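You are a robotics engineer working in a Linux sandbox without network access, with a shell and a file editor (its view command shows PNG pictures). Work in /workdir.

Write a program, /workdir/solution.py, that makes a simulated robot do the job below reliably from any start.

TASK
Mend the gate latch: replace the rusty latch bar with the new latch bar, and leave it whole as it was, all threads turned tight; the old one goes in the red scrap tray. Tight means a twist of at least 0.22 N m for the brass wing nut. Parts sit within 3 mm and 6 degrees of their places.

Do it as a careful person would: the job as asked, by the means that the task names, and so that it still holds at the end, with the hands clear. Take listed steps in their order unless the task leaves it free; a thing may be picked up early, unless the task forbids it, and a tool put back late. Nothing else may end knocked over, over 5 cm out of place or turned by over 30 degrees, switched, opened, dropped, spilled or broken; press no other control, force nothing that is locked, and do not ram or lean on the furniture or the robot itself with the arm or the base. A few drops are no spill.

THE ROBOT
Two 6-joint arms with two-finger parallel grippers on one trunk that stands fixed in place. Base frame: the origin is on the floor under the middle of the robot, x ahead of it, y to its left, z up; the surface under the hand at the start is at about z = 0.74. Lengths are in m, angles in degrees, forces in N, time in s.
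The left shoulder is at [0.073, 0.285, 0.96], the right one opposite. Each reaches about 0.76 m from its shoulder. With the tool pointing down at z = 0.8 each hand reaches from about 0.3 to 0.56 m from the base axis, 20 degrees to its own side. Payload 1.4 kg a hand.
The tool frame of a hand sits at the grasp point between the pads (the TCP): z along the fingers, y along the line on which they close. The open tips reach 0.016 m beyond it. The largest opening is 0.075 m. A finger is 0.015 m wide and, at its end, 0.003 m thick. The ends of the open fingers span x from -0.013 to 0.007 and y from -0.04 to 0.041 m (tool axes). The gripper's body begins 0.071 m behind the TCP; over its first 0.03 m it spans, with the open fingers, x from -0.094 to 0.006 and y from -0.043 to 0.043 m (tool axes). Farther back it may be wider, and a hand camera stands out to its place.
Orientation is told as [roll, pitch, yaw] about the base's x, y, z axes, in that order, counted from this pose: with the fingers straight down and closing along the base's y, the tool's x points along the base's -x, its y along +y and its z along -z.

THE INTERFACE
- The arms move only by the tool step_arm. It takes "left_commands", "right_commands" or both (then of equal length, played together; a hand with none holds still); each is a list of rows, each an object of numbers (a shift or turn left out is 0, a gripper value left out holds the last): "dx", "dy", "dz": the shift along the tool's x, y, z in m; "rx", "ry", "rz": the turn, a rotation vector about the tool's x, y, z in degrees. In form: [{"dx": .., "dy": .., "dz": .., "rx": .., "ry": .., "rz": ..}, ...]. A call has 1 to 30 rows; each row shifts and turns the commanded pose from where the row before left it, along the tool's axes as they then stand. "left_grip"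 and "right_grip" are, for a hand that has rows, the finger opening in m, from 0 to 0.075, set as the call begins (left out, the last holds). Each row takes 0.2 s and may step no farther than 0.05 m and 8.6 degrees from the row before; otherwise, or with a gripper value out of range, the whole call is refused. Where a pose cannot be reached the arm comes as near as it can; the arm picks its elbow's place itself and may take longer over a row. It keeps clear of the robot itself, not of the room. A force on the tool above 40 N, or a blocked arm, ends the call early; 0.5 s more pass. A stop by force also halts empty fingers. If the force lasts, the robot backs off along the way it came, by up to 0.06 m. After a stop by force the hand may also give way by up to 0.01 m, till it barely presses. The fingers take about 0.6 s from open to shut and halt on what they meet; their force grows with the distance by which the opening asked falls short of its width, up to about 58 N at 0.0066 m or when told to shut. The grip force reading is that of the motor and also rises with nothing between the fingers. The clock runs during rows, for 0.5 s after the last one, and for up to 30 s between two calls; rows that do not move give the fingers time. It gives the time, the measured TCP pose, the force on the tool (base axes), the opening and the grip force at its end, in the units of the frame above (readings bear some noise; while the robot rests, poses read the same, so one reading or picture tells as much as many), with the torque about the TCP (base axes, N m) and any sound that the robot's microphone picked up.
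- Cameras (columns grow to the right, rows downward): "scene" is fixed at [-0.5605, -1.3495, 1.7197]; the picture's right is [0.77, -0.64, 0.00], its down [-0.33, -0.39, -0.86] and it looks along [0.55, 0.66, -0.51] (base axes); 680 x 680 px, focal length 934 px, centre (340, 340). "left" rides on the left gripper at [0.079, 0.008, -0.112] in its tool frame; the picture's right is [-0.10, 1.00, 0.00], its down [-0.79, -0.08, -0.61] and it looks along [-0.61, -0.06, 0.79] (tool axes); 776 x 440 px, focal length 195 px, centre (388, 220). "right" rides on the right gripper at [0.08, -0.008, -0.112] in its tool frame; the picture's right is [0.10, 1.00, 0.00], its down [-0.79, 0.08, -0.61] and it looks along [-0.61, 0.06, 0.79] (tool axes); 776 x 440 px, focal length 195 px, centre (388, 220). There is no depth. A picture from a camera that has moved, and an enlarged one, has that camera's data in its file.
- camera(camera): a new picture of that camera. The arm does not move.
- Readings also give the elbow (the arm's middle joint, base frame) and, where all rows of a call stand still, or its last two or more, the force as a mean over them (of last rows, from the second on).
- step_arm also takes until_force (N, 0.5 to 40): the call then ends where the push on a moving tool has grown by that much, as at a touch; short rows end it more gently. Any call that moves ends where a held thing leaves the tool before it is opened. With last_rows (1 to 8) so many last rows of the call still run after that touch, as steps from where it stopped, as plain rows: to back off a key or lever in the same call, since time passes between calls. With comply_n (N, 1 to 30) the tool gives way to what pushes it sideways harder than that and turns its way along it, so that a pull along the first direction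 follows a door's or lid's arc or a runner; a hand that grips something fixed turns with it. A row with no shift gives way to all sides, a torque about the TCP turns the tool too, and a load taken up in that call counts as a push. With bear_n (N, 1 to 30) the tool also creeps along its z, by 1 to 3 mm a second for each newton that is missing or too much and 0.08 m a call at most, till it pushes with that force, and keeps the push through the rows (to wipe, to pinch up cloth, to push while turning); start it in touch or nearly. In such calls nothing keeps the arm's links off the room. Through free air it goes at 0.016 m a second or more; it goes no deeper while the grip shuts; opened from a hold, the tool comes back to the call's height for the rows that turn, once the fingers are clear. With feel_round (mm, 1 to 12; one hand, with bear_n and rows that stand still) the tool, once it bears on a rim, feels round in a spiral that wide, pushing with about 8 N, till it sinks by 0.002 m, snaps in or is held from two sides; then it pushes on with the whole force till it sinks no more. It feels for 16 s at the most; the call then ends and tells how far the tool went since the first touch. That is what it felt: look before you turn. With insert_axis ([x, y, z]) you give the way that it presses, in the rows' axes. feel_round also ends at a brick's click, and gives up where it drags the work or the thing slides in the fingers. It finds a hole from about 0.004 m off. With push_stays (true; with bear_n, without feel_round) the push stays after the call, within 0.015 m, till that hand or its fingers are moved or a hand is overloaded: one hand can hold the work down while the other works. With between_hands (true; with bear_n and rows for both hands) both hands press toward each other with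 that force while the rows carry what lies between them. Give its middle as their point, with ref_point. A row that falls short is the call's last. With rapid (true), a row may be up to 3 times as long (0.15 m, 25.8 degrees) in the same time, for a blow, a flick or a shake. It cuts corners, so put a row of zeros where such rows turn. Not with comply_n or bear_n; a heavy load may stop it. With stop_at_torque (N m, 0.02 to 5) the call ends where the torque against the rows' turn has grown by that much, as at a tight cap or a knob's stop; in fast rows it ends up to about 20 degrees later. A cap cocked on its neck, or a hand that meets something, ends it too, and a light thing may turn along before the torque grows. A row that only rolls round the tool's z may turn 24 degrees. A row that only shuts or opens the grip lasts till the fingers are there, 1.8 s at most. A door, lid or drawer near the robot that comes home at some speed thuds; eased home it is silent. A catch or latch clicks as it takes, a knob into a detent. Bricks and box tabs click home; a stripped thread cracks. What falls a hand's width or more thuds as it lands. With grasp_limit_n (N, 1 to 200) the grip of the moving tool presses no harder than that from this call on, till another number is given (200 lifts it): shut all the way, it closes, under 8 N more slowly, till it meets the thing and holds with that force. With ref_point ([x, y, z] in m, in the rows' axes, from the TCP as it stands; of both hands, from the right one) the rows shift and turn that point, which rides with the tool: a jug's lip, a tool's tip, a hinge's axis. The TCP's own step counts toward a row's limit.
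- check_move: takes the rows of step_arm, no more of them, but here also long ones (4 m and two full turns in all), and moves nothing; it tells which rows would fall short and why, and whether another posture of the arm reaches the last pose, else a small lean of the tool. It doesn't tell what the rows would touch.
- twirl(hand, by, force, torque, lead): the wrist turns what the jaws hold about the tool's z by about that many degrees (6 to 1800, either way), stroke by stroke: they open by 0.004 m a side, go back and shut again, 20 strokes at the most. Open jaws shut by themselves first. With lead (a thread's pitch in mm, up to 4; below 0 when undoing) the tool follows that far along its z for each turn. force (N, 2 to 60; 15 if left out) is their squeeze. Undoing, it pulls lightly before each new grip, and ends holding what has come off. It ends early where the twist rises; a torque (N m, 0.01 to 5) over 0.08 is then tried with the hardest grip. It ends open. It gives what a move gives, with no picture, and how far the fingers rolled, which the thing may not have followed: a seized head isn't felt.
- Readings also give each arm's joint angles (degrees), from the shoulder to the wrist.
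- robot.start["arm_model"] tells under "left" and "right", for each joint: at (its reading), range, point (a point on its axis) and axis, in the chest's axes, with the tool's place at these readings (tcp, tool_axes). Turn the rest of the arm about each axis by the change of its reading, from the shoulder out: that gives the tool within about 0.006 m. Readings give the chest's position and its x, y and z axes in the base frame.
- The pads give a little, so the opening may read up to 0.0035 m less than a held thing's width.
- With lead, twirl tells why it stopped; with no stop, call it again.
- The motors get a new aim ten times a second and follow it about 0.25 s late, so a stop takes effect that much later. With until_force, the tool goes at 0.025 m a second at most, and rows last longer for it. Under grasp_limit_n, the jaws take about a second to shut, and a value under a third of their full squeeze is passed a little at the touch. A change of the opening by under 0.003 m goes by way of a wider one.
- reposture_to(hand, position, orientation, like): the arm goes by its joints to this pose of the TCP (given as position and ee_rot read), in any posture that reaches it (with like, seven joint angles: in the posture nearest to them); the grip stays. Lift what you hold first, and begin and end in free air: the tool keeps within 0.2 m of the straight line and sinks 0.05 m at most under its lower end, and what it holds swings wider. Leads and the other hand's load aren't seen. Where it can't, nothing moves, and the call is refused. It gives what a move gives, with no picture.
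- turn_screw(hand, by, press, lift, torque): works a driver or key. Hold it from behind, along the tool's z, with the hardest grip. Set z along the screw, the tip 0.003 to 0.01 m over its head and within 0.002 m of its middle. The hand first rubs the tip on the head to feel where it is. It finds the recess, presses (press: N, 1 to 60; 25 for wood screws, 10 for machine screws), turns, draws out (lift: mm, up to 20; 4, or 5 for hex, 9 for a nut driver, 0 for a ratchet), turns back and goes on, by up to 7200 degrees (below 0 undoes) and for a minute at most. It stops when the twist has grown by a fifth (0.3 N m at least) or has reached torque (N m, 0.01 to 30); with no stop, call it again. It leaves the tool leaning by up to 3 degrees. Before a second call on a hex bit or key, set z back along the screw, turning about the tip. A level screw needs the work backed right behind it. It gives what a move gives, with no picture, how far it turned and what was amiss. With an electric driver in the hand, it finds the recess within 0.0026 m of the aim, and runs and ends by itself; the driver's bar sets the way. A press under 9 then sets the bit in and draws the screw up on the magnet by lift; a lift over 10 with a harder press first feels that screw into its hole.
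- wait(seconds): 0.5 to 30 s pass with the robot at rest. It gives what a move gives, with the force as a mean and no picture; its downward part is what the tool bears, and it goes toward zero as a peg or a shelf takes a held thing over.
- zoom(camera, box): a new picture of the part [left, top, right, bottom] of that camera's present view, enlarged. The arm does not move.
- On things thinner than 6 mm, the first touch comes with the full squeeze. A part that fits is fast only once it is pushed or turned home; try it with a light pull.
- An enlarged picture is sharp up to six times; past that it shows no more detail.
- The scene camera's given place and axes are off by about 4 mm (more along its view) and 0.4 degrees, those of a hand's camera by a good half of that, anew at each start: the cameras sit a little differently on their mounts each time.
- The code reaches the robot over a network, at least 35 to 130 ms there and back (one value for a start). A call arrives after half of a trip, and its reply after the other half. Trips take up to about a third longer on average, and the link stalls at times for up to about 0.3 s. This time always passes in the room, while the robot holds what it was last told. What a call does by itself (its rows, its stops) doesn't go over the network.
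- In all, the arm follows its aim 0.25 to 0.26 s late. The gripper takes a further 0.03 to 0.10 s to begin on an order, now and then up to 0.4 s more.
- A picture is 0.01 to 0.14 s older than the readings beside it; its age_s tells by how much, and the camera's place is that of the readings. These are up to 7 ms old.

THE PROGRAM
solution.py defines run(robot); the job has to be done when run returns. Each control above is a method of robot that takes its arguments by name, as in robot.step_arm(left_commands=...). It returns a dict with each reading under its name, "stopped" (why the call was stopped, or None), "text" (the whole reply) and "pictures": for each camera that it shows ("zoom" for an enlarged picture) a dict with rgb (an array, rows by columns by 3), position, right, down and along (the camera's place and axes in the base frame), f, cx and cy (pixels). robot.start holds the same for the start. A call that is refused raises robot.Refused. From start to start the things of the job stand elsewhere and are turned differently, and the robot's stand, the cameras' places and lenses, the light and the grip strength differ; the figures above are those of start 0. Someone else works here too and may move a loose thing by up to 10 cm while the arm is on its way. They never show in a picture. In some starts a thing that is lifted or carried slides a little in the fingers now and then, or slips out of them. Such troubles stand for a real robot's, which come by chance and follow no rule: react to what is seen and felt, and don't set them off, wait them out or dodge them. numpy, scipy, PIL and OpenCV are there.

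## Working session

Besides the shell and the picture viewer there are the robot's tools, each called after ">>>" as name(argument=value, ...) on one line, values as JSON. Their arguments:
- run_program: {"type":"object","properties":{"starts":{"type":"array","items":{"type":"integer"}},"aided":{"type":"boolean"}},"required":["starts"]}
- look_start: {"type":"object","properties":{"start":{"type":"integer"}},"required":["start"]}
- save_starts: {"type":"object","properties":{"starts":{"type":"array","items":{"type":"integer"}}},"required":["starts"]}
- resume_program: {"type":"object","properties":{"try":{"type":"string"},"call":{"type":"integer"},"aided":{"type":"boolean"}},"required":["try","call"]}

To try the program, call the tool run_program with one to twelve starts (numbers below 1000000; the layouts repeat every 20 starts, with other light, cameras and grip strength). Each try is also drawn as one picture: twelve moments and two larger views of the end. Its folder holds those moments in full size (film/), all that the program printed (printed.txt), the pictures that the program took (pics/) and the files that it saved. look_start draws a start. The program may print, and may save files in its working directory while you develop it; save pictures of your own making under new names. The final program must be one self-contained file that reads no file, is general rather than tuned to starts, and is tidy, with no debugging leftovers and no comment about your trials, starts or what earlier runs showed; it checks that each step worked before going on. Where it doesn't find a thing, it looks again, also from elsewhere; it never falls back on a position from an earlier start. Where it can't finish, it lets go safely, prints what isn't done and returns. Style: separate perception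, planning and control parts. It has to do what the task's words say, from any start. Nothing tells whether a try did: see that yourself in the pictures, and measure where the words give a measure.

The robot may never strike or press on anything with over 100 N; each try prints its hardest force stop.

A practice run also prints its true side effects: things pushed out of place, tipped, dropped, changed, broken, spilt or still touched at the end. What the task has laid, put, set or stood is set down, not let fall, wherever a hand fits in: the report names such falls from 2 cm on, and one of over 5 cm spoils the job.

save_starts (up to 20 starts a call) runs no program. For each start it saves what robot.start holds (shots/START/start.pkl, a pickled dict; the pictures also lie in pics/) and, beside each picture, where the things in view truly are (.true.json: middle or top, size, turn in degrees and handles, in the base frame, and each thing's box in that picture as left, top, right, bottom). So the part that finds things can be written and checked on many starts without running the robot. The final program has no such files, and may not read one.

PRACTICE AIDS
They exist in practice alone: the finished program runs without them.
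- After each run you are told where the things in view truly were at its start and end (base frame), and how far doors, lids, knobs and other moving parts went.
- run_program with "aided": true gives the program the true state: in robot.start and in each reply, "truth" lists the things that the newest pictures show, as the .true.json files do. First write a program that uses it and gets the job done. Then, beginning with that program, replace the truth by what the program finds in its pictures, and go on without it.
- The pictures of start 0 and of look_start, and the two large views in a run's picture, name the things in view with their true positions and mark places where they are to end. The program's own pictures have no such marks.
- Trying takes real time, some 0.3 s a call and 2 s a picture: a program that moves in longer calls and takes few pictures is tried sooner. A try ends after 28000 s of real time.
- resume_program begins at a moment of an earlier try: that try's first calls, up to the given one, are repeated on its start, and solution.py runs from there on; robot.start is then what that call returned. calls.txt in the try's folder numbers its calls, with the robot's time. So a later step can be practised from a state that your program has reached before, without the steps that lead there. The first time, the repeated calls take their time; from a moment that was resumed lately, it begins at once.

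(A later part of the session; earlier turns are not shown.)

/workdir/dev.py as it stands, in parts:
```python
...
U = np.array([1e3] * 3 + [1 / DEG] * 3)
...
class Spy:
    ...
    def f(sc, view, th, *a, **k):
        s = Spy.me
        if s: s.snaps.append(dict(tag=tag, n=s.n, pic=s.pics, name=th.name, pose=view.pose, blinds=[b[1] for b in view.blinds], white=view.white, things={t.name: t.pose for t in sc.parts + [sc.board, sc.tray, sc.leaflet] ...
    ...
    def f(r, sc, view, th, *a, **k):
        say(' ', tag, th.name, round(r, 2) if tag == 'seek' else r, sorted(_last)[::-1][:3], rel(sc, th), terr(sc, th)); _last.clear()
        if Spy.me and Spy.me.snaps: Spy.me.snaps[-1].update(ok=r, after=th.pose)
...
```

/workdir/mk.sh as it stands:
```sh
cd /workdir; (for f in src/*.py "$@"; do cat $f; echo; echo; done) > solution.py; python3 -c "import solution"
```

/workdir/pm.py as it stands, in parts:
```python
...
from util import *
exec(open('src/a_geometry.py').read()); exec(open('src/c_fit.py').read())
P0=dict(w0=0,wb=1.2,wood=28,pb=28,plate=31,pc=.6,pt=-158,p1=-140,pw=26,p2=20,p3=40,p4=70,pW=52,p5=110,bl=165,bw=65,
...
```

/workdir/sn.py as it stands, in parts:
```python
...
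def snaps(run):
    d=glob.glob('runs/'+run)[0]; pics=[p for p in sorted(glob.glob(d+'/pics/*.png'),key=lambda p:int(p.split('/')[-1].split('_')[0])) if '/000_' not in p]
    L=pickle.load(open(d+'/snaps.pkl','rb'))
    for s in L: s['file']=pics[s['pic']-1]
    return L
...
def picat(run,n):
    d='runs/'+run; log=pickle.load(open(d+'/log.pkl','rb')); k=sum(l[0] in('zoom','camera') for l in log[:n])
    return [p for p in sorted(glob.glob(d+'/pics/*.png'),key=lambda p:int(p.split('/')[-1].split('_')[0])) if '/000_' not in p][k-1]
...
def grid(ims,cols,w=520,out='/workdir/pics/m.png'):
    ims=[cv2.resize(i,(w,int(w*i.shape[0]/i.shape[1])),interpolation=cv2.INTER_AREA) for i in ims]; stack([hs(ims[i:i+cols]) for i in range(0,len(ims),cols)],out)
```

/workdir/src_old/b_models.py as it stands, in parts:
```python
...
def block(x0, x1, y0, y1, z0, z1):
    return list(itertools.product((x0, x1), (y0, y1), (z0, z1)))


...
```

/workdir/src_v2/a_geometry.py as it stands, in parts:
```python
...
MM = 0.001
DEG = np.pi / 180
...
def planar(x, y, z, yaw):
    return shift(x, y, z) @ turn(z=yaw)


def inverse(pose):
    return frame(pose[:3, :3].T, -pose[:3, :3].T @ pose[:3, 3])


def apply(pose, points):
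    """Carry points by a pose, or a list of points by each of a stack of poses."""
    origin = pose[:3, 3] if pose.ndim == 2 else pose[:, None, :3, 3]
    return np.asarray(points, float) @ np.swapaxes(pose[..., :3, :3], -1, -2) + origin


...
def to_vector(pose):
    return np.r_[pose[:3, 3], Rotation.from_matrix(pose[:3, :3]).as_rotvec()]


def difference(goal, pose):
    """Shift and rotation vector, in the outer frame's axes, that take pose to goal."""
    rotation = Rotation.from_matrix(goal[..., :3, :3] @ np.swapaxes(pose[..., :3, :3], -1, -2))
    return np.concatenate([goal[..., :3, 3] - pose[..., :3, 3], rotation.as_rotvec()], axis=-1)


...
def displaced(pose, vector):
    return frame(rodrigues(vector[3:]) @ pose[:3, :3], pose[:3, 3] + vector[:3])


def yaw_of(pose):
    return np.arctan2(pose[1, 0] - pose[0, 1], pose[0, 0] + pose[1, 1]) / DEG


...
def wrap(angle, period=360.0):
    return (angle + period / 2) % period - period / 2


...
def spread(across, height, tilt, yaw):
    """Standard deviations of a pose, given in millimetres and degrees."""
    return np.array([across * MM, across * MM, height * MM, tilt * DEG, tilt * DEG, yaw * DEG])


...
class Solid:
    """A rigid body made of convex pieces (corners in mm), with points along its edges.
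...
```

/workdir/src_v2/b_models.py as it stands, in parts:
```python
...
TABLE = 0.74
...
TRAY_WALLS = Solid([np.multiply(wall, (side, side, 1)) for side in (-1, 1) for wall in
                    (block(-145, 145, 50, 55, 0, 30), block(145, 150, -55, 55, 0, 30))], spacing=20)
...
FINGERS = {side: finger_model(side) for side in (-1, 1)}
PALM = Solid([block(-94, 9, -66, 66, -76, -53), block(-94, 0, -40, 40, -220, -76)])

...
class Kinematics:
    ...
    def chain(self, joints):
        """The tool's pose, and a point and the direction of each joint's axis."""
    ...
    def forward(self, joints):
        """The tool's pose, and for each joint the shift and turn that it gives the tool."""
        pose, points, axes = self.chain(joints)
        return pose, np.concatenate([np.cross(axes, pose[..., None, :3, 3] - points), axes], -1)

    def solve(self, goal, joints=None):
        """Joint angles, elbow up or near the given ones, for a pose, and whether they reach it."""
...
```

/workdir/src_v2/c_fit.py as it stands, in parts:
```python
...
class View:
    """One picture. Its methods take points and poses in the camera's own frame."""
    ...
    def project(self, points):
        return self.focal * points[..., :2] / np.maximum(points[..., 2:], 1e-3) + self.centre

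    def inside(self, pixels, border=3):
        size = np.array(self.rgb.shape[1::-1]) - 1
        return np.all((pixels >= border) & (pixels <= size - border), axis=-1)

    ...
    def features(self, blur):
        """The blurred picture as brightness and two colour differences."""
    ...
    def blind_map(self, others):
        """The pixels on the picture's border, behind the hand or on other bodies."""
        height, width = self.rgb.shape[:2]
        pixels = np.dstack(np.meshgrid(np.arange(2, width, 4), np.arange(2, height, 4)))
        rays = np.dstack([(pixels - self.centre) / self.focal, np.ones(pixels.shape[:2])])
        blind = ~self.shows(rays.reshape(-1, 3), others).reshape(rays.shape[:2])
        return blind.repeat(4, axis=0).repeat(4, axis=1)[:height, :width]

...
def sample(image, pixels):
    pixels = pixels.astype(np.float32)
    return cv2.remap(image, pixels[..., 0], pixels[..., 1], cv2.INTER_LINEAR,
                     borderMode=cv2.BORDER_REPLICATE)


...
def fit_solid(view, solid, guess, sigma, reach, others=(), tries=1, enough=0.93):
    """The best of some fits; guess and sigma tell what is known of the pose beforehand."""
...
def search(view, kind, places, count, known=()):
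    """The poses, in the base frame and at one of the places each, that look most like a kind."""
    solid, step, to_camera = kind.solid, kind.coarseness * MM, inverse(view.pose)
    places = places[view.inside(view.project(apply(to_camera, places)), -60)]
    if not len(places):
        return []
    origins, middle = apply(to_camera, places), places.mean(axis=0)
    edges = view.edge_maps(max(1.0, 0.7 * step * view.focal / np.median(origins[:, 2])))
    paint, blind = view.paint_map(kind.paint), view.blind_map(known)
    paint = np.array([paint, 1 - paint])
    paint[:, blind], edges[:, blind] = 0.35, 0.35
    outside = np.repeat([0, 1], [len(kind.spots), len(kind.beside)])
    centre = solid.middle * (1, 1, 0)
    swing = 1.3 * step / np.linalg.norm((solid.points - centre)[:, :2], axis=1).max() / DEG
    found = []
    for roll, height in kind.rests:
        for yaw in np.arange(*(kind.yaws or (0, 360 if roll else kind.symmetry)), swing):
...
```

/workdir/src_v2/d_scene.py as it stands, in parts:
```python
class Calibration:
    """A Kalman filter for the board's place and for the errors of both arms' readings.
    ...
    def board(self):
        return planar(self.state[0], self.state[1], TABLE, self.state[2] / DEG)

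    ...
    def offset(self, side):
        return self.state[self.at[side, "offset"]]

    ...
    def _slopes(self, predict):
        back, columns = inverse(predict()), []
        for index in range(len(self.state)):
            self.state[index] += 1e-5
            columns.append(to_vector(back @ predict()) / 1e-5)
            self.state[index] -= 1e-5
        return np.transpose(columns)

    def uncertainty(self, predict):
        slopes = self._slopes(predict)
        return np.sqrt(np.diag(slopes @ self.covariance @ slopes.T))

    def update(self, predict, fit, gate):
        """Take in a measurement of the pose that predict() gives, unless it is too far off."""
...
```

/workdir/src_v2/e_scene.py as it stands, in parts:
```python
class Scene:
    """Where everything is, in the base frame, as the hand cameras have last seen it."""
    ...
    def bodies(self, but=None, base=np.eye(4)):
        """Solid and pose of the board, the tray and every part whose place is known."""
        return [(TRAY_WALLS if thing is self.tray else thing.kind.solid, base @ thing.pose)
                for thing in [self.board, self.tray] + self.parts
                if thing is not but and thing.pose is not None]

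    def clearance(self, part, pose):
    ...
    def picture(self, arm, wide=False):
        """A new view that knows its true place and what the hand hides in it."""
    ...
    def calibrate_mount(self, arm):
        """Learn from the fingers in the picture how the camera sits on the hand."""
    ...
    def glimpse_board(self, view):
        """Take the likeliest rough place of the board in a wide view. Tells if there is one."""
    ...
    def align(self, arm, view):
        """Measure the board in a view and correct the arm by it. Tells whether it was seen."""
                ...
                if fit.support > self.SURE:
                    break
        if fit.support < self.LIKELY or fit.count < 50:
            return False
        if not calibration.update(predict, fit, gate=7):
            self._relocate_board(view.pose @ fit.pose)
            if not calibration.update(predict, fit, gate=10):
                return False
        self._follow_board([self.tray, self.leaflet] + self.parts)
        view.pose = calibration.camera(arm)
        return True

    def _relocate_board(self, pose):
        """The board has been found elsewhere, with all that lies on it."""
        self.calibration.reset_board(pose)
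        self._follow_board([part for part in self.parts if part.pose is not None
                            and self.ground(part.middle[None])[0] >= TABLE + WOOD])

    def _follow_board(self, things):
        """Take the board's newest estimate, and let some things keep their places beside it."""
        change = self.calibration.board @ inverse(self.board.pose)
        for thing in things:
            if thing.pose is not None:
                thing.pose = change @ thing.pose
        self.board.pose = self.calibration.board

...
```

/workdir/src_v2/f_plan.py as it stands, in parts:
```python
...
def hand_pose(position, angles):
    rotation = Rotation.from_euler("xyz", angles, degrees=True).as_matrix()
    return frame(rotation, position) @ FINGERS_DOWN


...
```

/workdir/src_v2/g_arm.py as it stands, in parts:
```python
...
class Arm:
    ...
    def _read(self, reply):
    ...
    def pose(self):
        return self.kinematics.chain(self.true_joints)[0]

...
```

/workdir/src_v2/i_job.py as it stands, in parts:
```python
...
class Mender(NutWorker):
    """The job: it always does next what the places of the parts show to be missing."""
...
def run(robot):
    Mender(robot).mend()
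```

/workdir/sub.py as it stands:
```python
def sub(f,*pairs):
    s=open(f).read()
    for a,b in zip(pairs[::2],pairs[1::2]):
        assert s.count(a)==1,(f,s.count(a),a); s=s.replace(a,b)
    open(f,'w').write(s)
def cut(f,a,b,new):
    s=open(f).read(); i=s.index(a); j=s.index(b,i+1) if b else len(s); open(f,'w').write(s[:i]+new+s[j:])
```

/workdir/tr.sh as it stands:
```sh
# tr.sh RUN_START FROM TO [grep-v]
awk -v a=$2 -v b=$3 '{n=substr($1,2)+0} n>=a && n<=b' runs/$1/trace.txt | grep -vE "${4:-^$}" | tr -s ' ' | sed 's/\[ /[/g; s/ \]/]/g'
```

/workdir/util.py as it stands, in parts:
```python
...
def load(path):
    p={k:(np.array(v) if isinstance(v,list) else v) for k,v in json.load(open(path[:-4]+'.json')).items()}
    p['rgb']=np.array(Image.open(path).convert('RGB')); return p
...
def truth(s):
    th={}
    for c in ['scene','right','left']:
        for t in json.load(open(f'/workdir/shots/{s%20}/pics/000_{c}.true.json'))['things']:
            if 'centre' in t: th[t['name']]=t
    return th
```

View /workdir/pics/m.png

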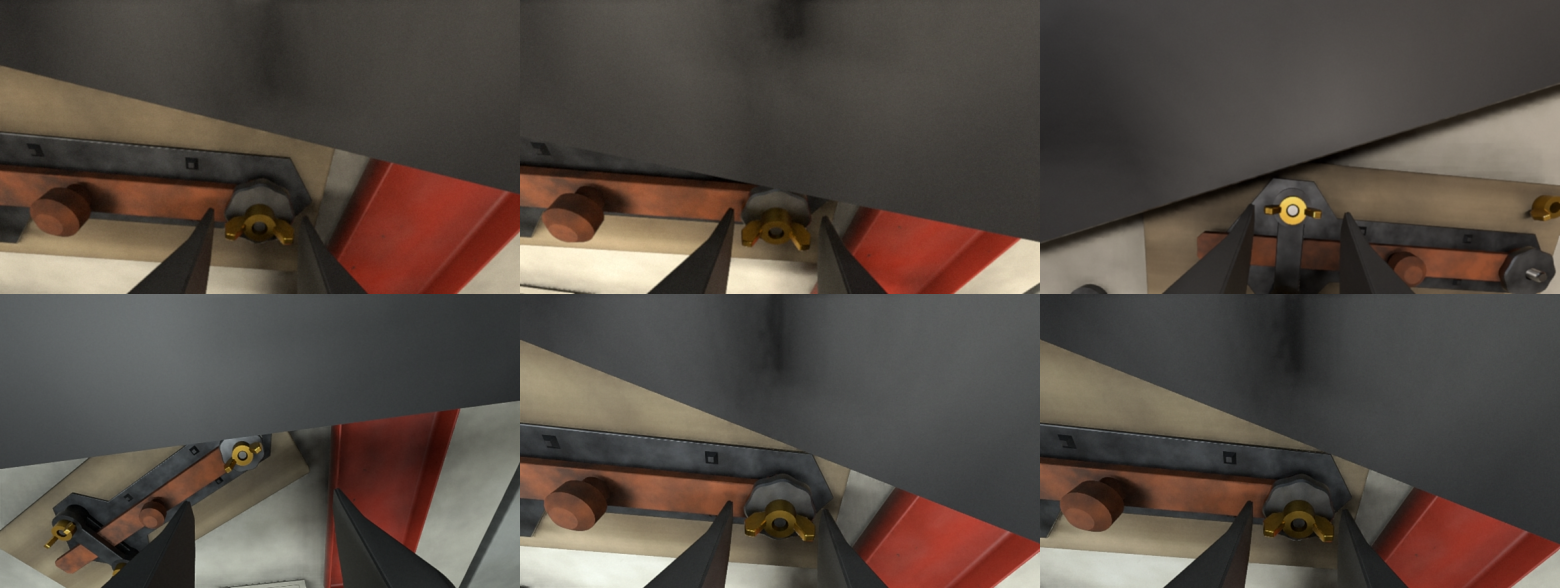

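```bash
cd /workdir; sh mk.sh; cat >> sn.py <<'EOF'
from util import truth
def trueboard(s):
    import json
    T=truth(s); c=np.array(T['latch board']['centre']); d=np.array(T['guide strap']['centre'])-T['iron rosette']['centre']
    return planar(c[0],c[1],TABLE,np.degrees(np.arctan2(d[1],d[0])))
EOF
cat > /tmp/t.py <<'EOF'
import sys; sys.path.insert(0,'/workdir')
from sn import *
R=[];ims=[]
for st in (25,29,30,35,36,28):
  B=trueboard(st); seen=set()
  for s in snaps(f'010_start{st}'):
    if s['n']>330 or s['n']<12: continue
    key=tuple((s['pose'][:3,3]*100).round())
    if key in seen or abs(s['pose'][1,3]-B[1,3])>.25: continue
    seen.add(key); v=View(load(s['file']),s['white']); P=B@inverse(s['things']['latch board'])@s['pose']; tc=inverse(P)
    if P[0,3]>.15: continue
    ys=P[1,3]+np.linspace(-.06,.06,13); xs=np.arange(.14,.2,.0002)
    X=np.dstack(np.meshgrid(xs,ys,.854)).reshape(13,-1,3); px=v.project(apply(tc,X))
    ok=v.inside(px).all(1)
    if ok.sum()<6: continue
    g=sample(v.features(.7),px)[ok]; d=np.linalg.norm(g[:,4:]-g[:,:-4],axis=2); x=xs[2:-2][(d>12).argmax(1)]
    R.append((st,s['n'],P[0,3]*1e3,P[1,3]*1e3,P[2,3]*1e3,np.median(x)*1e3,np.std(x)*1e3))
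R=np.array(R); print(R[np.argsort((160-R[:,2])/(R[:,4]-854))])
EOF
python3 /tmp/t.py
```

```text
[[  29.    20.   146.8   -3.6 1064.7  164.2   14.3]
 [  25.    23.   142.9 -254.3 1058.9  163.4   11.6]
 [  36.    13.   141.9  -18.9 1061.6  162.6   12.8]
 [  29.    49.   143.1  -16.2 1012.1  163.8    0.2]
 [  29.    40.   147.8  -27.4  953.9  163.6    0.2]
 [  36.    41.   139.4  -28.9 1005.5  163.     0.2]
 [  36.    43.   144.6  -52.2  950.8  162.8    0.1]
 [  36.    28.   144.4  -45.1  950.4  163.2    0.1]
 [  35.   119.   142.7 -179.   958.1  162.8    0.1]
 [  36.    84.   142.3  -50.2  951.8  162.8    0.1]
 [  30.    23.   122.4 -219.4 1061.1  167.2   10.4]
 [  35.   121.   142.1 -180.3  926.8  163.2    0.1]
 [  29.    64.   131.5  -32.9  941.5  164.4    0.2]
 [  29.    88.   129.6  -31.8  939.3  164.4    0.3]
 [  28.    13.    98.3 -100.4 1023.4  164.4    0.1]]
```

```bash
cd /workdir; for s in 22 23 25 27 28 29 30 34 35 36 39; do echo -n "$s: "; grep align runs/010_start$s/trace.txt | head -11 | sed -E "s/.*align (.)[a-z]+ (.)[a-z]+ \[([^]]*)\].*/\1\2\3/; s/\/True//g; s/'//g" | tr '\n' ' '; grep align runs/010_start$s/trace.txt | sed -n '11p;$p' | sed 's/.*err//; s/tilt0//' | tr -s ' ' | tr '\n' ' '; echo; done
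```

```text
22: rT0.88/167, 0.98/191, 0.91/186, 0.97/164, 0.93/393 lT0.80/413 lT0.98/214 lT0.94/240 lT0.86/371 lT0.92/415 rT0.98/334 rT0.98/232 rT0.99/194 rT0.98/347 rT0.99/371 [-3.6 2.6 0. ] yaw-0.9  [-5.4 1. 0. ] yaw-0.0  
23: rT0.97/158, 0.99/180, 0.96/190, 0.85/167, 0.90/397 lT0.87/341 lT1.00/211 lT0.96/283 lT0.96/350 lT0.97/394 rT0.93/374 rT0.98/219 rT1.00/206 rT0.98/370 rT0.98/374 [3.9 6.9 0. ] yaw1.6  [2.6 7.6 0. ] yaw1.5  
25: rT0.92/153, 0.99/179, 0.92/180, 0.92/156, 0.91/357 lT0.89/315 lT0.99/183 lT0.89/320 lT0.91/243 lT0.99/333 rT0.86/340 rT0.92/209 rT0.86/213 rT0.87/350 rT0.88/349 [ 4. -2.1 0. ] yaw-0.7  [ 6.5 -0.7 0. ] yaw-0.2  
27: rT0.97/156, 0.98/182, 0.96/189, 0.96/164, 0.84/436 rT0.92/330 lT0.72/426 lT0.98/217 lT0.96/324 lT0.94/310 lT0.97/378 rT0.97/364 rT0.96/213 rT0.99/217 rT0.98/362 [-12.3 -3.7 0. ] yaw-1.2  [-13.3 -5.2 0. ] yaw-0.4  
28: rT0.96/167, 0.97/192, 0.84/175, 0.85/158, 0.99/351 lT0.87/247 lT0.96/303 lT0.93/258 lT0.93/317 lT0.95/390 rT0.98/342 rT0.98/229 rT1.00/200 rT0.98/351 rT0.98/374 [ 9. -0.5 0. ] yaw-0.3  [ 8. -2.2 0. ] yaw0.3  
29: rT0.91/158, 0.99/182, 0.84/174, 0.92/151, 0.93/359 rT0.92/355 rT0.93/388 rT0.92/404 lT0.78/453 lT0.97/166 lT0.88/249 lT0.87/396 lT0.89/408 rT0.96/318 rT0.96/236 [5. 4.3 0. ] yaw0.6  [4.9 4.4 0. ] yaw0.7  
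30: rT0.92/167, 0.97/189, 0.85/179, 0.74/156, 0.87/359 lT0.92/268 lT0.99/178 lT0.86/326 lT0.92/311 lT0.86/392 rT0.72/362 rT0.83/202 rT0.74/213 rT0.76/368 rT0.75/366 [ 3.7 -0.1 0. ] yaw0.6  [7.2 0.2 0. ] yaw0.1  
34: rT0.95/153, 0.99/176, 0.98/178, 0.97/156, 0.95/369 lT0.75/376 lT0.98/219 lT0.95/273 lT0.95/346 lT0.97/378 rT0.89/384 rT0.98/228 rT0.99/197 rT0.98/349 rT0.97/373 [ 3.3 13.2 0. ] yaw2.6  [ 3.3 13.5 0. ] yaw2.4  
35: rT0.96/156, 0.97/181, 0.69/179, 0.93/158, 0.96/360 lT0.85/349 lT0.99/154 lT0.95/306 lT0.96/346 lT0.93/395 rT0.95/361 rT0.98/212 rT0.98/210 rT0.94/372 rT0.93/372 [-3.1 1.3 0. ] yaw1.0  [-2.2 3.4 0. ] yaw0.5  
36: rT0.88/165, 0.98/186, 0.87/176, 0.90/150, 0.87/436 lT0.77/389 lT0.94/119 lT0.89/283 lT0.86/399 lT0.87/403 rT0.99/308 rT0.94/250 rT0.99/188 rT0.98/327 rT0.90/368 [-12.7 -9.9 0. ] yaw-3.4  [-10.9 -12.3 0. ] yaw-2.9  
39: rT0.97/145, 0.98/168, 0.91/182, 0.99/157, 0.96/378 lT0.86/401 lT0.97/226 lT0.97/246 lT0.95/394 lT0.97/407 rT0.99/306 rT0.98/246 rT0.98/186 rT0.99/327 rT0.98/369 [1.9 1.7 0. ] yaw0.7  [2.4 1.5 0. ] yaw0.5  
```

```bash
cd /workdir; cat > /tmp/p.py <<'EOF'
import sys; sys.path.insert(0,'/workdir')
from sub import *
sub('src/b_models.py',"""PALM = Solid(""","""SHELF = Solid([block(-100, 163, -437, 437, 793, 855)], spacing=4)
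PALM = Solid(""")
sub('src/e_scene.py','''        """Solid and pose of the board, the tray and every part whose place is known."""
        return [(TRAY_WALLS if thing is self.tray else thing.kind.solid, base @ thing.pose)
                for thing in [self.board, self.tray] + self.parts
                if thing is not but and thing.pose is not None]
''','''        """Solid and pose of the board, the tray, the parts and the robot's shelf."""
        return [(TRAY_WALLS if thing is self.tray else thing.kind.solid, base @ thing.pose)
                for thing in [self.board, self.tray] + self.parts
                if thing is not but and thing.pose is not None] + [(SHELF, base)]
''','''        self._follow_board([self.tray, self.leaflet] + self.parts)
''','''        self._sight_shelf(arm, view)
        self._follow_board([self.tray, self.leaflet] + self.parts)
''','''    def _relocate_board(self''','''    def _sight_shelf(self, arm, view):
        """Tie an arm to the base frame by the edge of the shelf, if its camera looks over that."""
        def predict():
            return inverse(self.calibration.camera(arm))

        sigma = self.calibration.uncertainty(predict)
        if view.pose[0, 3] < SHELF.high[0] and sigma[5] > 0.2 * DEG:
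            fit = fit_solid(view, SHELF, predict(), spread(10, 0.1, 0.01, 3), 12 * MM, tries=8)
            if fit.support > 0.9 and fit.count > 25:
                fit.information /= 100
                self.calibration.update(predict, fit, gate=5)

    def _relocate_board(self''')
sub('src/c_fit.py',"view.blind_map(known)","view.blind_map([(SHELF, to_camera), *known])")
EOF
python3 /tmp/p.py; sh mk.sh; cat > t24.py <<'EOF'
# re-run the calibration on the logged readings and pictures
from sn import *
import os
def recal(run,upto,verbose=True):
    d='runs/'+run; st=pickle.load(open(d+'/start.pkl','rb')); log=pickle.load(open(d+'/log.pkl','rb')); B=trueboard(int(run.split('start')[1]))
    pics=[p for p in sorted(glob.glob(d+'/pics/*.png'),key=lambda p:int(p.split('/')[-1].split('_')[0])) if '/000_' not in p]
    class R:
        start=st
        def zoom(**k): return {'pictures':{'zoom':R.p}}
        def camera(camera): return {'pictures':{camera:R.p}}
    m=Mender(R); sc=m.scene; k=0; out=[]; U=Calibration.update
    def upd(p,fit,gate):
        r=U(sc.calibration,p,fit,gate); out.append(f"{'S' if gate==5 else ''}{fit.support*100:.0f}{'' if r else '!'}"); return r
    sc.calibration.update=upd
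    for n,(name,kw,o) in enumerate(log[:upto]):
        if name=='step_arm':
            a=m.arms['left' if 'left_commands' in kw else 'right']; b=a.joints; a._read(o); a.play=np.clip(a.play+(a.joints-b)/a.PLAY,-1,1); continue
        a=m.arms[kw['camera']]; R.p=load(pics[k]); k+=1
        if k<=2: sc.calibrate_mount(a); out.clear(); continue
        v=sc.picture(a,name=='camera')
        if k==3: sc.glimpse_board(v)
        if not sc.align(a,v): out.append('F')
    print(run,np.r_[(sc.board.pose-B)[:2,3]*1e3,wrap(yaw_of(sc.board.pose)-yaw_of(B))],' '.join(out),flush=True)
    return m
if __name__=='__main__':
    for s in sys.argv[2:]: recal(s,int(sys.argv[1]))
EOF
cat > p2.sh <<'EOF'
# p2.sh "script args" items... : split items over two processes
export OMP_NUM_THREADS=1 OPENBLAS_NUM_THREADS=1; c=$1; shift; A=""; B=""; i=0; for x in "$@"; do if [ $((i%2)) = 0 ]; then A="$A $x"; else B="$B $x"; fi; i=$((i+1)); done
python3 $c $A > /tmp/a 2>&1 & python3 $c $B > /tmp/b 2>&1; wait; cat /tmp/a /tmp/b
EOF
sh p2.sh "t24.py 60" $(ls runs | grep ^010)
```

```text
010_start22 [-4.6  0.8 -0.2] 93 80 98 95 84 92 97 98 99 98 99 95 95 93 93 91 92 93
010_start25 [ 1.4 -2.7 -0.2] 94 82 99 91 94 99 95 S99 97 95 98 99 98 98 90 96 88 93 91 92 94
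010_start28 [ 3.2 -7.8  0.1] 99 87 96 S100 93 92 S100 95 98 97 98 98 98 F F 89! 89 97 93 91 91 92 91
010_start30 [0.9 1.2 0.2] 87 92 99 92 92 91 89 S97 94 93 99 97 F 88 97 86 92 89 88 87
010_start34 [ 5.6 18.7  2.9] 95 75 98 95 95 97 89 98 99 98 97 90 96 81 88! 88 92 90 91
010_start36 [-10.3   0.1  -0.6] 87 79 S100 96 93 95 96 S97 99 91! 91 89! 89 99 95 86! 86 96 81! 81 S98! 98 S97! 95 81! 81 87 82 88 95 97 82 93 90 94 96
010_start23 [3.5 7.3 1.2] 90 87 100 97 96 97 93 98 100 98 98 F 92 93 95 95 94 95 95
010_start27 [-13.7  -6.   -0.5] 84 94 80 98 96 95 97 96 96 99 98 95 92 94 95 95 96 95 96
010_start29 [2.7 5.6 0.8] 95 93 93 92 81 S98 92 93 96 97 95 96 99 96 93 91 95 93 87 92 88 97 94 91 88 96 93 93
010_start32 [-0.9  0.7 -0.3] 86 F 96 75 S95 98 96 S96 96 95 96 95 96 95 97 95
010_start35 [-0.1 -0.   0.1] 96 85 99 95 95 93 98 S100 97 98 97 96 F 91 95 89 89 89 93
010_start39 [3.4 1.7 1. ] 96 86 97 97 95 97 99 99 98 99 98 92 97 90 93 95 94 95
```

```bash
cd /workdir; for s in 28 23 35 34; do grep -c "False'" runs/010_start$s/trace.txt; done; sh tr.sh 010_start28 23 33 | cut -c1-130;  sh tr.sh 010_start36 0 27 | cut -c1-130; python3 - <<'EOF'
from sn import *
grid([load(picat(r,n))['rgb'] for r,n in [('010_start36',n) for n in (3,6,8,10,12,16,18,20)]+[('010_start32',6)]],3)
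EOF
```

```text
0
0
1
0
[23 32s] align right True ['0.98/374/True'] [302. -280.5 740. 0. -90.3] err[9. -0.5 0.] yaw-0.3 tilt0
[23 32s] seek leaflet 0.98 [(0.98, 107), (0.97, 154), (0.97, 154)] [530.4 -265.3 739.1 0.3 -89.3] err[-7. 3.2 -0.3] yaw-0.3 tilt0
[23 32s] seek new bar 0.81 [(0.81, 121), (0.79, 281), (0.79, 121)] [399.5 259.5 -39.3 4.3 -100.8] err[5.4 0.8 3.5] yaw-1.1 tilt0
[23 32s] == find scrap tray
[24 42s] arm r 16 at [350.8 70.3 900.6 -0.1 -11.8 -0.2] off [3. -1.4 0.6 -0.1 0.2 -0.2] o74.9 F [-2.1 -4.6 -1.3] T0.02
[25 42s] seek scrap tray 0.97 [(0.97, 110), (0.97, 110), (0.97, 110)] [352.3 69.7 742. 1.2 179.7] err[12.4 4.4 1.5] yaw-0.3 tilt0
[25 42s] == find new bar
[26 48s] arm r 20 at [422.4 -533.8 899.9 -0.2 -11.8 -0.] off [-1. -0.6 -0.1 -0.2 0.2 -0.1] o74.9 F [-3.6 4. -1.3] T-0.03
[27 48s] seek new bar 0.89 [(0.89, 206), (0.89, 206), (0.89, 206)] [398.7 266.6 -34.5 0.4 -99.8] err[10.9 -1.5 2.5] yaw-0.1 tilt0
[27 48s] == unscrew pivot wing nut
[27 48s] turning right 0 180 10 198 c0.0
[28 54s] arm r 14 at [298.7 -155.6 843.8 -0.2 0.3 -0.2] off [-2.4 -0.1 -0.2 -0.2 0.3 0.1] o46.1 F [-2.5 -1.9 0.5] T0.04
[29 54s] align right True ['0.94/241/True'] [301. -281.6 740. 0. -90.2] err[8. -1.6 0.] yaw-0.2 tilt0
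[29 54s] measure pivot wing nut True [(0.91, 113)] [0.1 -0.3 0.5 0.2 -0.2] err[8.2 -1.7 0.9] yaw-0.5 tilt0
[30 56s] arm r 5 at [299.6 -156.4 810.9 0.2 0.3 -0.5] off [-0.1 0.3 -1.5 -0. 0.2 -0.] o46.1 F [-0.2 0.7 1.7] T0.02
[31 56s] align right True ['0.97/193/True'] [301.4 -281.4 740. 0. -90.2] err[8.4 -1.4 0.] yaw-0.2 tilt0
[31 56s] measure pivot wing nut True [(0.93, 114)] [-0. -0.2 0. 0.8 0.4] err[8.6 -1.6 0.4] yaw0.3 tilt0
[32 57s] arm r 1 at [300.4 -156.7 810.8 -0. 0.2 -0.5] off [0.2 0. -1.2 -0.9 0.2 -0.7] o34.6 F [-0.6 0.2 2.4] T0.00
[33 59s] arm r 8 at [300.8 -156.8 811.8 0.1 -0.2 107.6] off [-1.5 1.1 -0.6 0.2 0.1 -0.5] o34.6 F [1.1 0.6 -0.5] T-0.04
[2 0s] == find latch board
[3 0s] align right True ['0.88/165/True', '0.98/186/True', '0.87/176/True', '0.90/150/True', '0.87/436/True'] [249.3 -134.4 740. 0
[3 0s] seek leaflet 0.91 [(0.91, 191), (0.91, 191), (0.91, 191)] [467.3 -190.1 737.9 0.4 -97.1] err[-25. -6.8 -1.5] yaw-5.1 tilt0
[3 0s] == survey latch board
[4 7s] arm r 11 at [237.7 -522.8 948.6 -0.6 0.4 -45.3] off [-2.3 -2.8 -1.4 -0.1 0.7 -0.2] o74.9 F [-2.4 1.6 -1.3] T-0.04
[5 9s] arm l 5 at [225.2 -15.6 917.5 0.4 0.3 -0.2] off [-1.7 0.9 -2.5 0.4 0.3 -0.2] o74.9 F [0.2 1.4 0.] T-0.03
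[6 9s] align left True ['0.77/389/True'] [245.9 -139.2 740. 0. -76.6] err[-7.1 -0.2 0.] yaw-2.6 tilt0
[7 13s] arm l 7 at [254. 30.8 868.5 -0. -0.1 60.] off [-0.2 -0. -1.5 0.1 -0.1 -0.] o74.9 F [2. -2.3 0.4] T-0.03
[8 13s] align left True ['0.94/119/True'] [246.3 -140.8 740. 0. -76.4] err[-6.7 -1.8 0.] yaw-2.4 tilt0
[9 16s] arm l 12 at [224.8 -47.6 870.2 -0.2 -0.3 -59.9] off [1. -0.1 0.2 -0.3 0. 0.1] o74.9 F [-2.6 4.6 -0.5] T0.02
[10 16s] align left True ['0.89/283/True'] [247.4 -142.6 740. 0. -76.7] err[-5.6 -3.6 0.] yaw-2.7 tilt0
[11 18s] arm l 7 at [219.3 -27.3 949.2 -0.4 0. -0.2] off [-0.4 -1.4 -0.8 -0.4 0. -0.2] o74.9 F [0.4 -2.7 1.1] T0.00
[12 18s] align left True ['0.86/399/True'] [247.2 -142.5 740. 0. -76.6] err[-5.8 -3.5 0.] yaw-2.6 tilt0
[13 18s] align left True ['0.87/403/True'] [247.2 -142.6 740. 0. -76.6] err[-5.8 -3.6 0.] yaw-2.6 tilt0
[13 18s] seek leaflet 0.84 [(0.84, 112), (0.84, 112), (0.82, 146)] [464.4 -193.1 745.6 0.4 -94.7] err[-28.4 -8.7 6.1] yaw-2.7 tilt
[13 18s] seek scrap tray 0.0 [(0.68, 200), (0.67, 202), (0.67, 201)] None 
[14 28s] arm l 12 at [258.1 321. 947.9 0.3 0.3 0.3] off [-1.9 1. -2.1 0.3 0.3 0.3] o74.9 F [-1.9 -1.2 -0.8] T0.06
[15 31s] arm r 11 at [270.1 -239.7 918.6 0.1 0. -0.] off [-0.3 0.2 -1.4 0.1 0. -0.] o74.9 F [-1.7 -0.3 -1.] T-0.02
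[16 31s] align right True ['0.99/308/True'] [245.3 -144.7 740. 0. -76.9] err[-7.7 -5.7 0.] yaw-2.9 tilt0
[17 33s] arm r 7 at [258.7 -203.8 868.9 0.2 0.3 60.1] off [-0.3 -0.7 -1.1 -0.2 0.3 0.1] o74.9 F [1. 0.4 -0.5] T0.00
[18 33s] align right True ['0.94/250/True'] [240.7 -147.2 740. 0. -77.3] err[-12.3 -8.2 0.] yaw-3.3 tilt0
[19 37s] arm r 12 at [258.1 -226. 871.6 -0.1 -0.2 -59.8] off [-0.1 -0.7 1.6 -0.2 -0.1 0.2] o74.9 F [2.1 1.4 -0.2] T0.03
[20 37s] align right True ['0.99/188/True'] [240.2 -148.8 740. 0. -77.4] err[-12.8 -9.8 0.] yaw-3.4 tilt0
[21 39s] arm r 7 at [261. -245.7 949.3 -0.2 0.3 0.2] off [-1. 0.7 -0.7 -0.2 0.3 0.2] o74.9 F [-2.2 -1.3 -0.7] T0.01
[22 39s] align right True ['0.98/327/True'] [240.3 -148.9 740. 0. -77.3] err[-12.7 -9.9 0.] yaw-3.3 tilt0
[23 39s] align right True ['0.90/368/True'] [240.3 -148.9 740. 0. -77.4] err[-12.7 -9.9 0.] yaw-3.4 tilt0
[23 39s] seek leaflet 0.85 [(0.85, 134), (0.85, 133), (0.85, 133)] [459.2 -201.2 740.6 0.7 -94.7] err[-34.2 -19.6 1.] yaw-2.7 tilt
[23 39s] seek new bar 0.85 [(0.85, 231), (0.84, 231), (0.62, 218)] [397.9 -128.8 -37.3 0.6 67.3] err[-28.3 -13.5 -0.7] yaw-3.1 til
[23 39s] == find scrap tray
[24 48s] arm r 6 at [239.3 -148.6 900.9 0.1 0.3 -0.2] off [-1. 0.4 0.9 0.1 0.3 -0.2] o74.9 F [2.4 0.9 1.7] T0.00
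[25 48s] align right True ['0.89/388/True'] [240.5 -149.7 740. 0. -77.2] err[-12.5 -10.7 0.] yaw-3.2 tilt0
[25 48s] seek scrap tray 0.0 [(0.39, 141), (0.0, 130), (0.0, 75)] None 
[26 48s] align right True ['0.89/371/True'] [240.6 -149.7 740. 0. -77.2] err[-12.4 -10.7 0.] yaw-3.2 tilt0
[26 48s] seek scrap tray 0.94 [(0.94, 185), (0.93, 197), (0.93, 185)] [320.7 115. 728.5 3. -2.6] err[30.7 -0.7 -12.] yaw-2.6 tilt0
[26 48s] == unscrew pivot wing nut
[26 48s] turning right 0 90 29 125 c2.5
[27 54s] arm r 6 at [210.3 -26. 844.6 0.2 0. 12.7] off [-1.2 2.1 0.6 0.2 0. -0.] o45.9 F [-2.1 -3.7 -1.] T-0.02
```

View /workdir/pics/m.png

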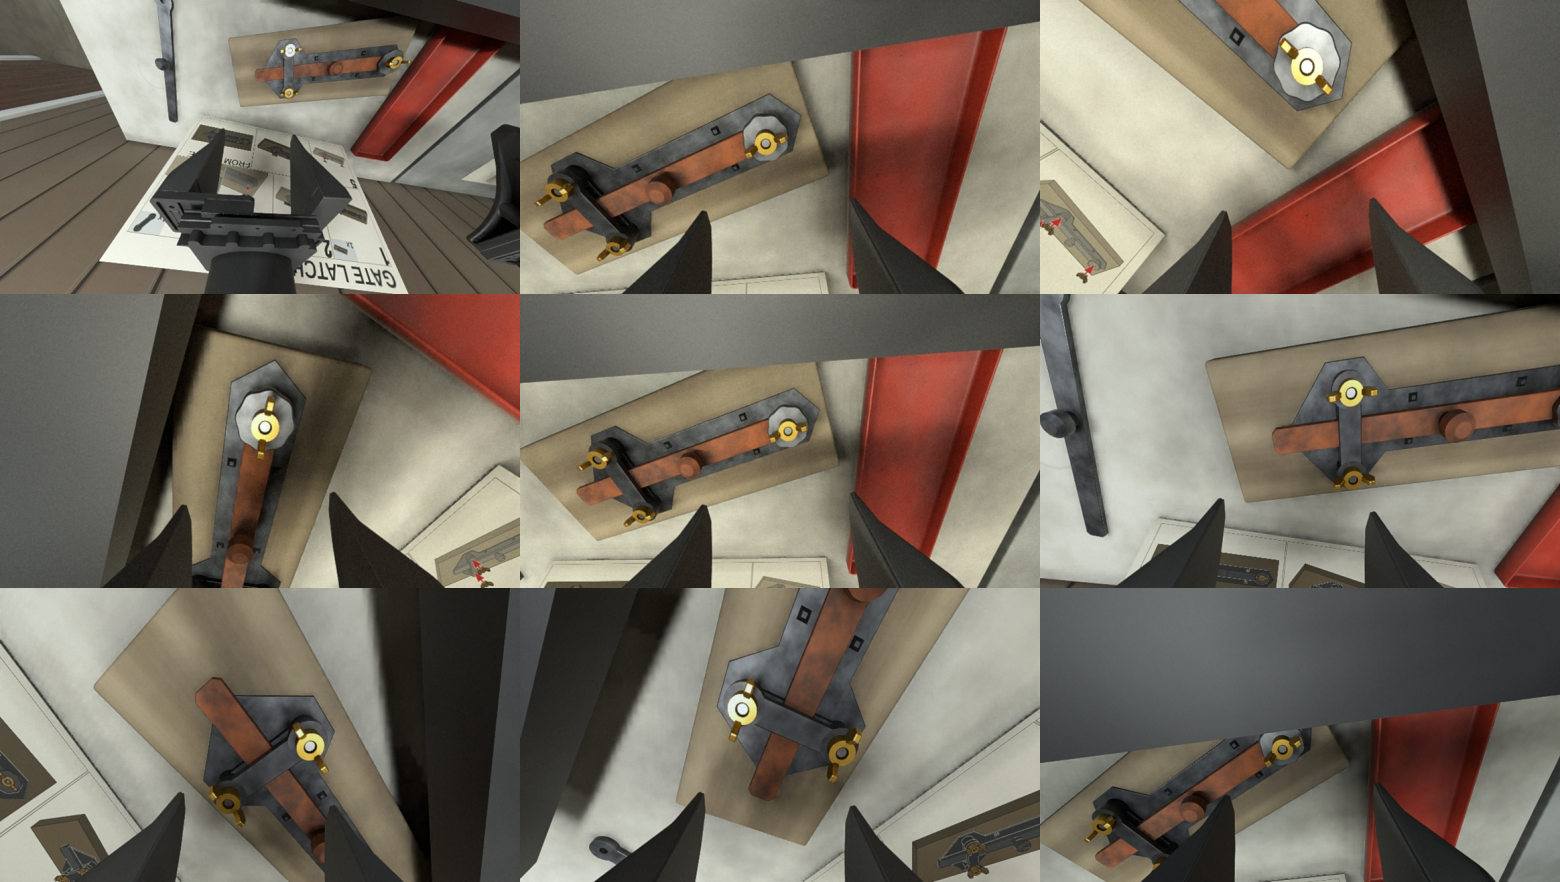

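```bash
cd /workdir; python3 - <<'EOF'
from sub import *
sub('t24.py',"        if not sc.align(a,v): out.append('F')\n","""        if k==3 and os.environ.get('PIN'): sc._relocate_board(B); sc.calibration.covariance[:3,:3]=np.diag([.0005,.0005,.004])**2
        if k>3 and not np.all(np.abs(apply(inverse(sc.board.pose),a.pose[:3,3])[:2])<(.2,.13)): continue
        if not sc.align(a,v): out.append('F')
""","""        r=U(sc.calibration,p,fit,gate); out.append(f"{'S' if gate==5 else ''}{fit.support*100:.0f}{'' if r else '!'}"); return r""",
"""        c=sc.calibration; H=c._slopes(p); e=to_vector(inverse(p())@fit.pose); q=np.sqrt(e@np.linalg.solve(H@c.covariance@H.T+np.linalg.inv(fit.information+np.eye(6))+np.diag(spread(.03,.05,.03,.02)**2),e))
        r=U(c,p,fit,gate); out.append(f"{'S' if gate==5 else ''}{q:.0f}{'' if r else '!'}"); return r""",
"    return m\n","    if verbose: print('     ',sc.calibration.offset('left')/DEG,sc.calibration.offset('right')/DEG)\n    return m\n")
EOF
PIN=1 sh p2.sh "t24.py 32" $(ls runs | grep ^010)
```

```text
010_start22 [-0.8  0.1 -0.2] 1 3 3 2 4 2 2 1 2 2 1 3 1
      [ 1.2  1.  -0.8  0.3  3.8 -2.8] [-0.4  0.2 -0.   0.6 -0.2  0.5]
010_start25 [ 0.4 -0.5 -0. ] 1 2 2 3 1 1 3 S1 2 2 2 1 4 1 5 3
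      [-0.2 -0.2  1.3 -0.7  0.5  2.4] [ 0.4 -1.3  1.3 -1.5 -0.3  0. ]
010_start28 [ 2.5 -5.7  0.1] 3 2 2 S1 2 3 2 3 3 1 1 0 9! 5 4
      [ 1.  -0.5  1.6 -2.3  0.8  0.5] [-0.7 -1.8  1.7 -2.  -1.6 -4.9]
010_start30 [0.5 0.3 0.1] 2 2 2 2 1 1 3 S1 2 3 1 1 6 3
      [-0.  -0.1  1.  -0.3  1.1  3. ] [-0.2 -1.   0.9 -1.  -1.7 -0.5]
010_start34 [ 5.  -2.2  0.7] 2 6 4 2 2 1 5 2 2 2 1 7! 5 3
      [-2.7  4.2 -5.5  7.6 -0.8 -0.5] [ 0.3 -1.8  2.1 -2.6  0.7  2.6]
010_start36 [-12.4   5.1  -0.6] 3 1 S0 3 3 2 1 4 9! 2 8! 2 2 1 8! 3 2 9! 7 S10! 5 S10!
      [ 0.4  0.3  0.2  0.1  1.4 -1.6] [ 0.9  2.5 -1.7  3.2  2.8 -3.3]
010_start23 [ 4.2 -0.9  0.6] 3 2 1 1 1 1 8! 4 2 2 2 1 5 2
      [ 0.8  1.1 -1.6  1.4  2.9  0.8] [-0.5 -0.6  0.8 -1.8 -1.1 -0.2]
010_start27 [-8.9  1.5 -0.4] 1 4 4 2 2 2 1 5 5 4 2 1 8! 6 4
      [ 0.6  1.7 -2.3  2.   1.  -7.3] [ 0.   2.1 -2.5  3.9  0.7 -0.9]
010_start29 [0.2 0.8 0.1] 1 2 3 1 S1 2 3 1 1 4 2 3 1 1
      [ 0.3  0.6 -0.1  0.2  1.7 -0.8] [-0.2 -1.1  0.9 -1.2 -1.6 -0.1]
010_start32 [-0.4  0.  -0.1] 2 3 S1 3 1 2 1 1
      [-1.   1.8 -1.2  2.8  2.4 -1.4] [-1.4  1.3 -0.7  1.5 -0.8  1.3]
010_start35 [0.  0.1 0. ] 0 2 2 1 2 1 1 S1 2 1 1 1 3 2
      [-0.8  1.6 -1.8  3.1  0.4 -2.9] [-0.1 -0.4  0.4 -0.1  0.3  0.7]
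010_start39 [ 0.3 -0.1  0.3] 2 1 1 2 1 1 2 1 2 1 1 3 2
      [-1.2  0.6 -0.3  1.4 -0.7  1.8] [ 1.4 -1.2  1.7 -2.3  2.5 -0.2]
```

```bash
cd /workdir; cat > t25.py <<'EOF'
from sn import *
from scipy.optimize import least_squares
import t24,io
np.set_printoptions(precision=1)
OUT=[]
for run in sorted(glob.glob('runs/010*')):
    run=run[5:]; M=[]; U=Calibration.update; A=Scene.align; cur=[]
    def al(sc,a,v): cur[:]=[a]; return A(sc,a,v)
    def up(c,p,fit,gate):
        if gate==7: M.append((cur[0],cur[0].joints,cur[0].play,fit))
        return U(c,p,fit,gate)
    Scene.align,Calibration.update=al,up
    with contextlib.redirect_stdout(io.StringIO()): m=t24.recal(run,45)
    Scene.align,Calibration.update=A,U; B=trueboard(int(run[9:]))
    OUT.append((run,B,{s:(a.kinematics,m.scene.calibration.mount(a),[x[1:] for x in M if x[0] is a]) for s,a in m.arms.items()}))
pickle.dump(OUT,open('cal010.pkl','wb'))
EOF
python3 t25.py; cat > t26.py <<'EOF'
from sn import *
from scipy.optimize import least_squares
E={'left':[],'right':[]}
for run,B,D in pickle.load(open('cal010.pkl','rb')):
    print(run[9:],end=' ')
    for side,(k,mount,M) in D.items():
        if len(M)<5: continue
        def res(x): return np.concatenate([to_vector(inverse(B)@k.chain(q+x[:6]-np.array([.15,0,0,0,.05,.05])*DEG*pl)[0]@displaced(mount,x[6:])@f.pose)/spread(1,1,.3,.3) for q,pl,f in M]+[x[6:]/spread(.5,.5,.15,.15)])
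        r=least_squares(res,np.zeros(12),loss='soft_l1',x_scale=.01); x=r.x; q=M[min(len(M)-1,4)][0]
        print('|',x[:6]/DEG,difference(k.chain(q+x[:6])[0],k.chain(q)[0])[:3]*1e3,f'{np.sqrt(np.mean(r.fun**2)):.1f}',end=' '); E[side].append(x[:6]); K=k
    print()
for side in E:
    k=D[side][0]; X=np.array(E[side]); best=[]
    for p in itertools.product(np.arange(.15,.6,.05),np.arange(-.5,.5,.05),(.75,.8,.85,.9,.95)):
        q,ok=k.solve(hand_pose(p,(0,0,0)))
        if ok: best.append((np.sqrt(np.mean((X@k.forward(q)[1][:,:3])**2))*1e3,*p))
    print(side,np.array(sorted(best)[:3]).round(2).tolist(),X.std(0)/DEG)
EOF
python3 t26.py | tr -s ' '
```

```text
22 | [ 1. 1. -0.9 0.5 3.8 -2.8] [ 3.2 4.5 -5.5] 0.8 | [-0.7 0.5 -0.3 0.9 -0.4 0.2] [-2. -2.5 -0.5] 0.8 
23 | [ 0.8 0.7 -0.8 1. 2.9 0.4] [ 0.4 2.7 -1.8] 0.4 | [-0. -1.5 2.1 -2.3 -0.9 0.8] [-0.5 3.4 -0.4] 1.4 
25 | [-0.2 -0.3 1.4 -0.7 0.5 2.5] [ 1.2 2.1 -4.2] 0.6 | [ 0.3 -0.5 0.9 -1.3 -0.4 -0.1] [ 0.7 2.2 -2.8] 0.9 
27 | [ 0.5 2.2 -3.1 2.5 1. -7.1] [-1.4 5.4 -3.6] 0.5 | [-0.6 2.6 -3. 4. 0.5 -1.6] [-3.2 -5.9 -1.6] 1.9 
28 | [ 0.9 -0.6 1.7 -2.4 0.6 0.1] [-3.6 -5.4 -3. ] 0.7 | [-0.2 -1.7 1.5 -1.9 -1.5 -4.3] [ 1.8 -0.3 -0.6] 0.9 
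29 | [ 0.2 1. -0.6 0.4 1.5 -0.9] [ 2.9 1.8 -4. ] 0.7 | [-0.2 -0.9 0.9 -1.2 -1.5 -0. ] [-1.2 3.6 -1.2] 1.0 
30 | [ 0. 0. 0.7 -0.1 1.1 3. ] [ 0.7 1.6 -3.9] 0.5 | [-0.3 -0.4 0.7 -0.9 -1.8 -0.6] [-1.1 3.6 -1.7] 1.0 
32 | [-1.5 1.6 -0.9 1.9 -0.7 1.1] [-0.3 -5.3 -2.4] 0.9 
34 | [-2.7 5. -6.9 8.3 -0.8 -1. ] [ 6.9 24.3 -11.3] 0.8 | [ 0.3 -1.7 2.2 -2.6 0.6 3.3] [ 1.1 2.6 -1.1] 1.2 
35 | [-0.8 1.7 -2.1 3.3 0.4 -2.9] [ 2.1 10.8 -2.3] 0.6 | [-0.2 0. 0.1 0.1 0.2 0.6] [-0.3 -0.9 -0.4] 0.6 
36 | [ 0.4 0.3 0.4 -0.2 1.5 -1.4] [ 0.8 3.4 -4.9] 0.7 | [-0.5 3.5 -2.6 3.6 2.2 -5.1] [ -1.3 -13. -1.5] 2.7 
39 | [-1.2 0.6 -0.2 1.3 -0.7 1.5] [-0.1 5.8 -1.6] 0.5 | [ 1.3 -1. 1.5 -2.1 2.4 0.1] [ 1.6 1.7 -2.2] 0.8 
left [[3.59, 0.15, 0.15, 0.75], [3.62, 0.15, 0.1, 0.75], [3.67, 0.15, 0.1, 0.8]] [1.1 1.5 2.3 2.7 1.3 2.7]
right [[3.07, 0.15, -0.4, 0.75], [3.08, 0.15, -0.45, 0.8], [3.08, 0.15, -0.5, 0.85]] [0.7 1.6 1.6 2.2 1.3 2.2]
```

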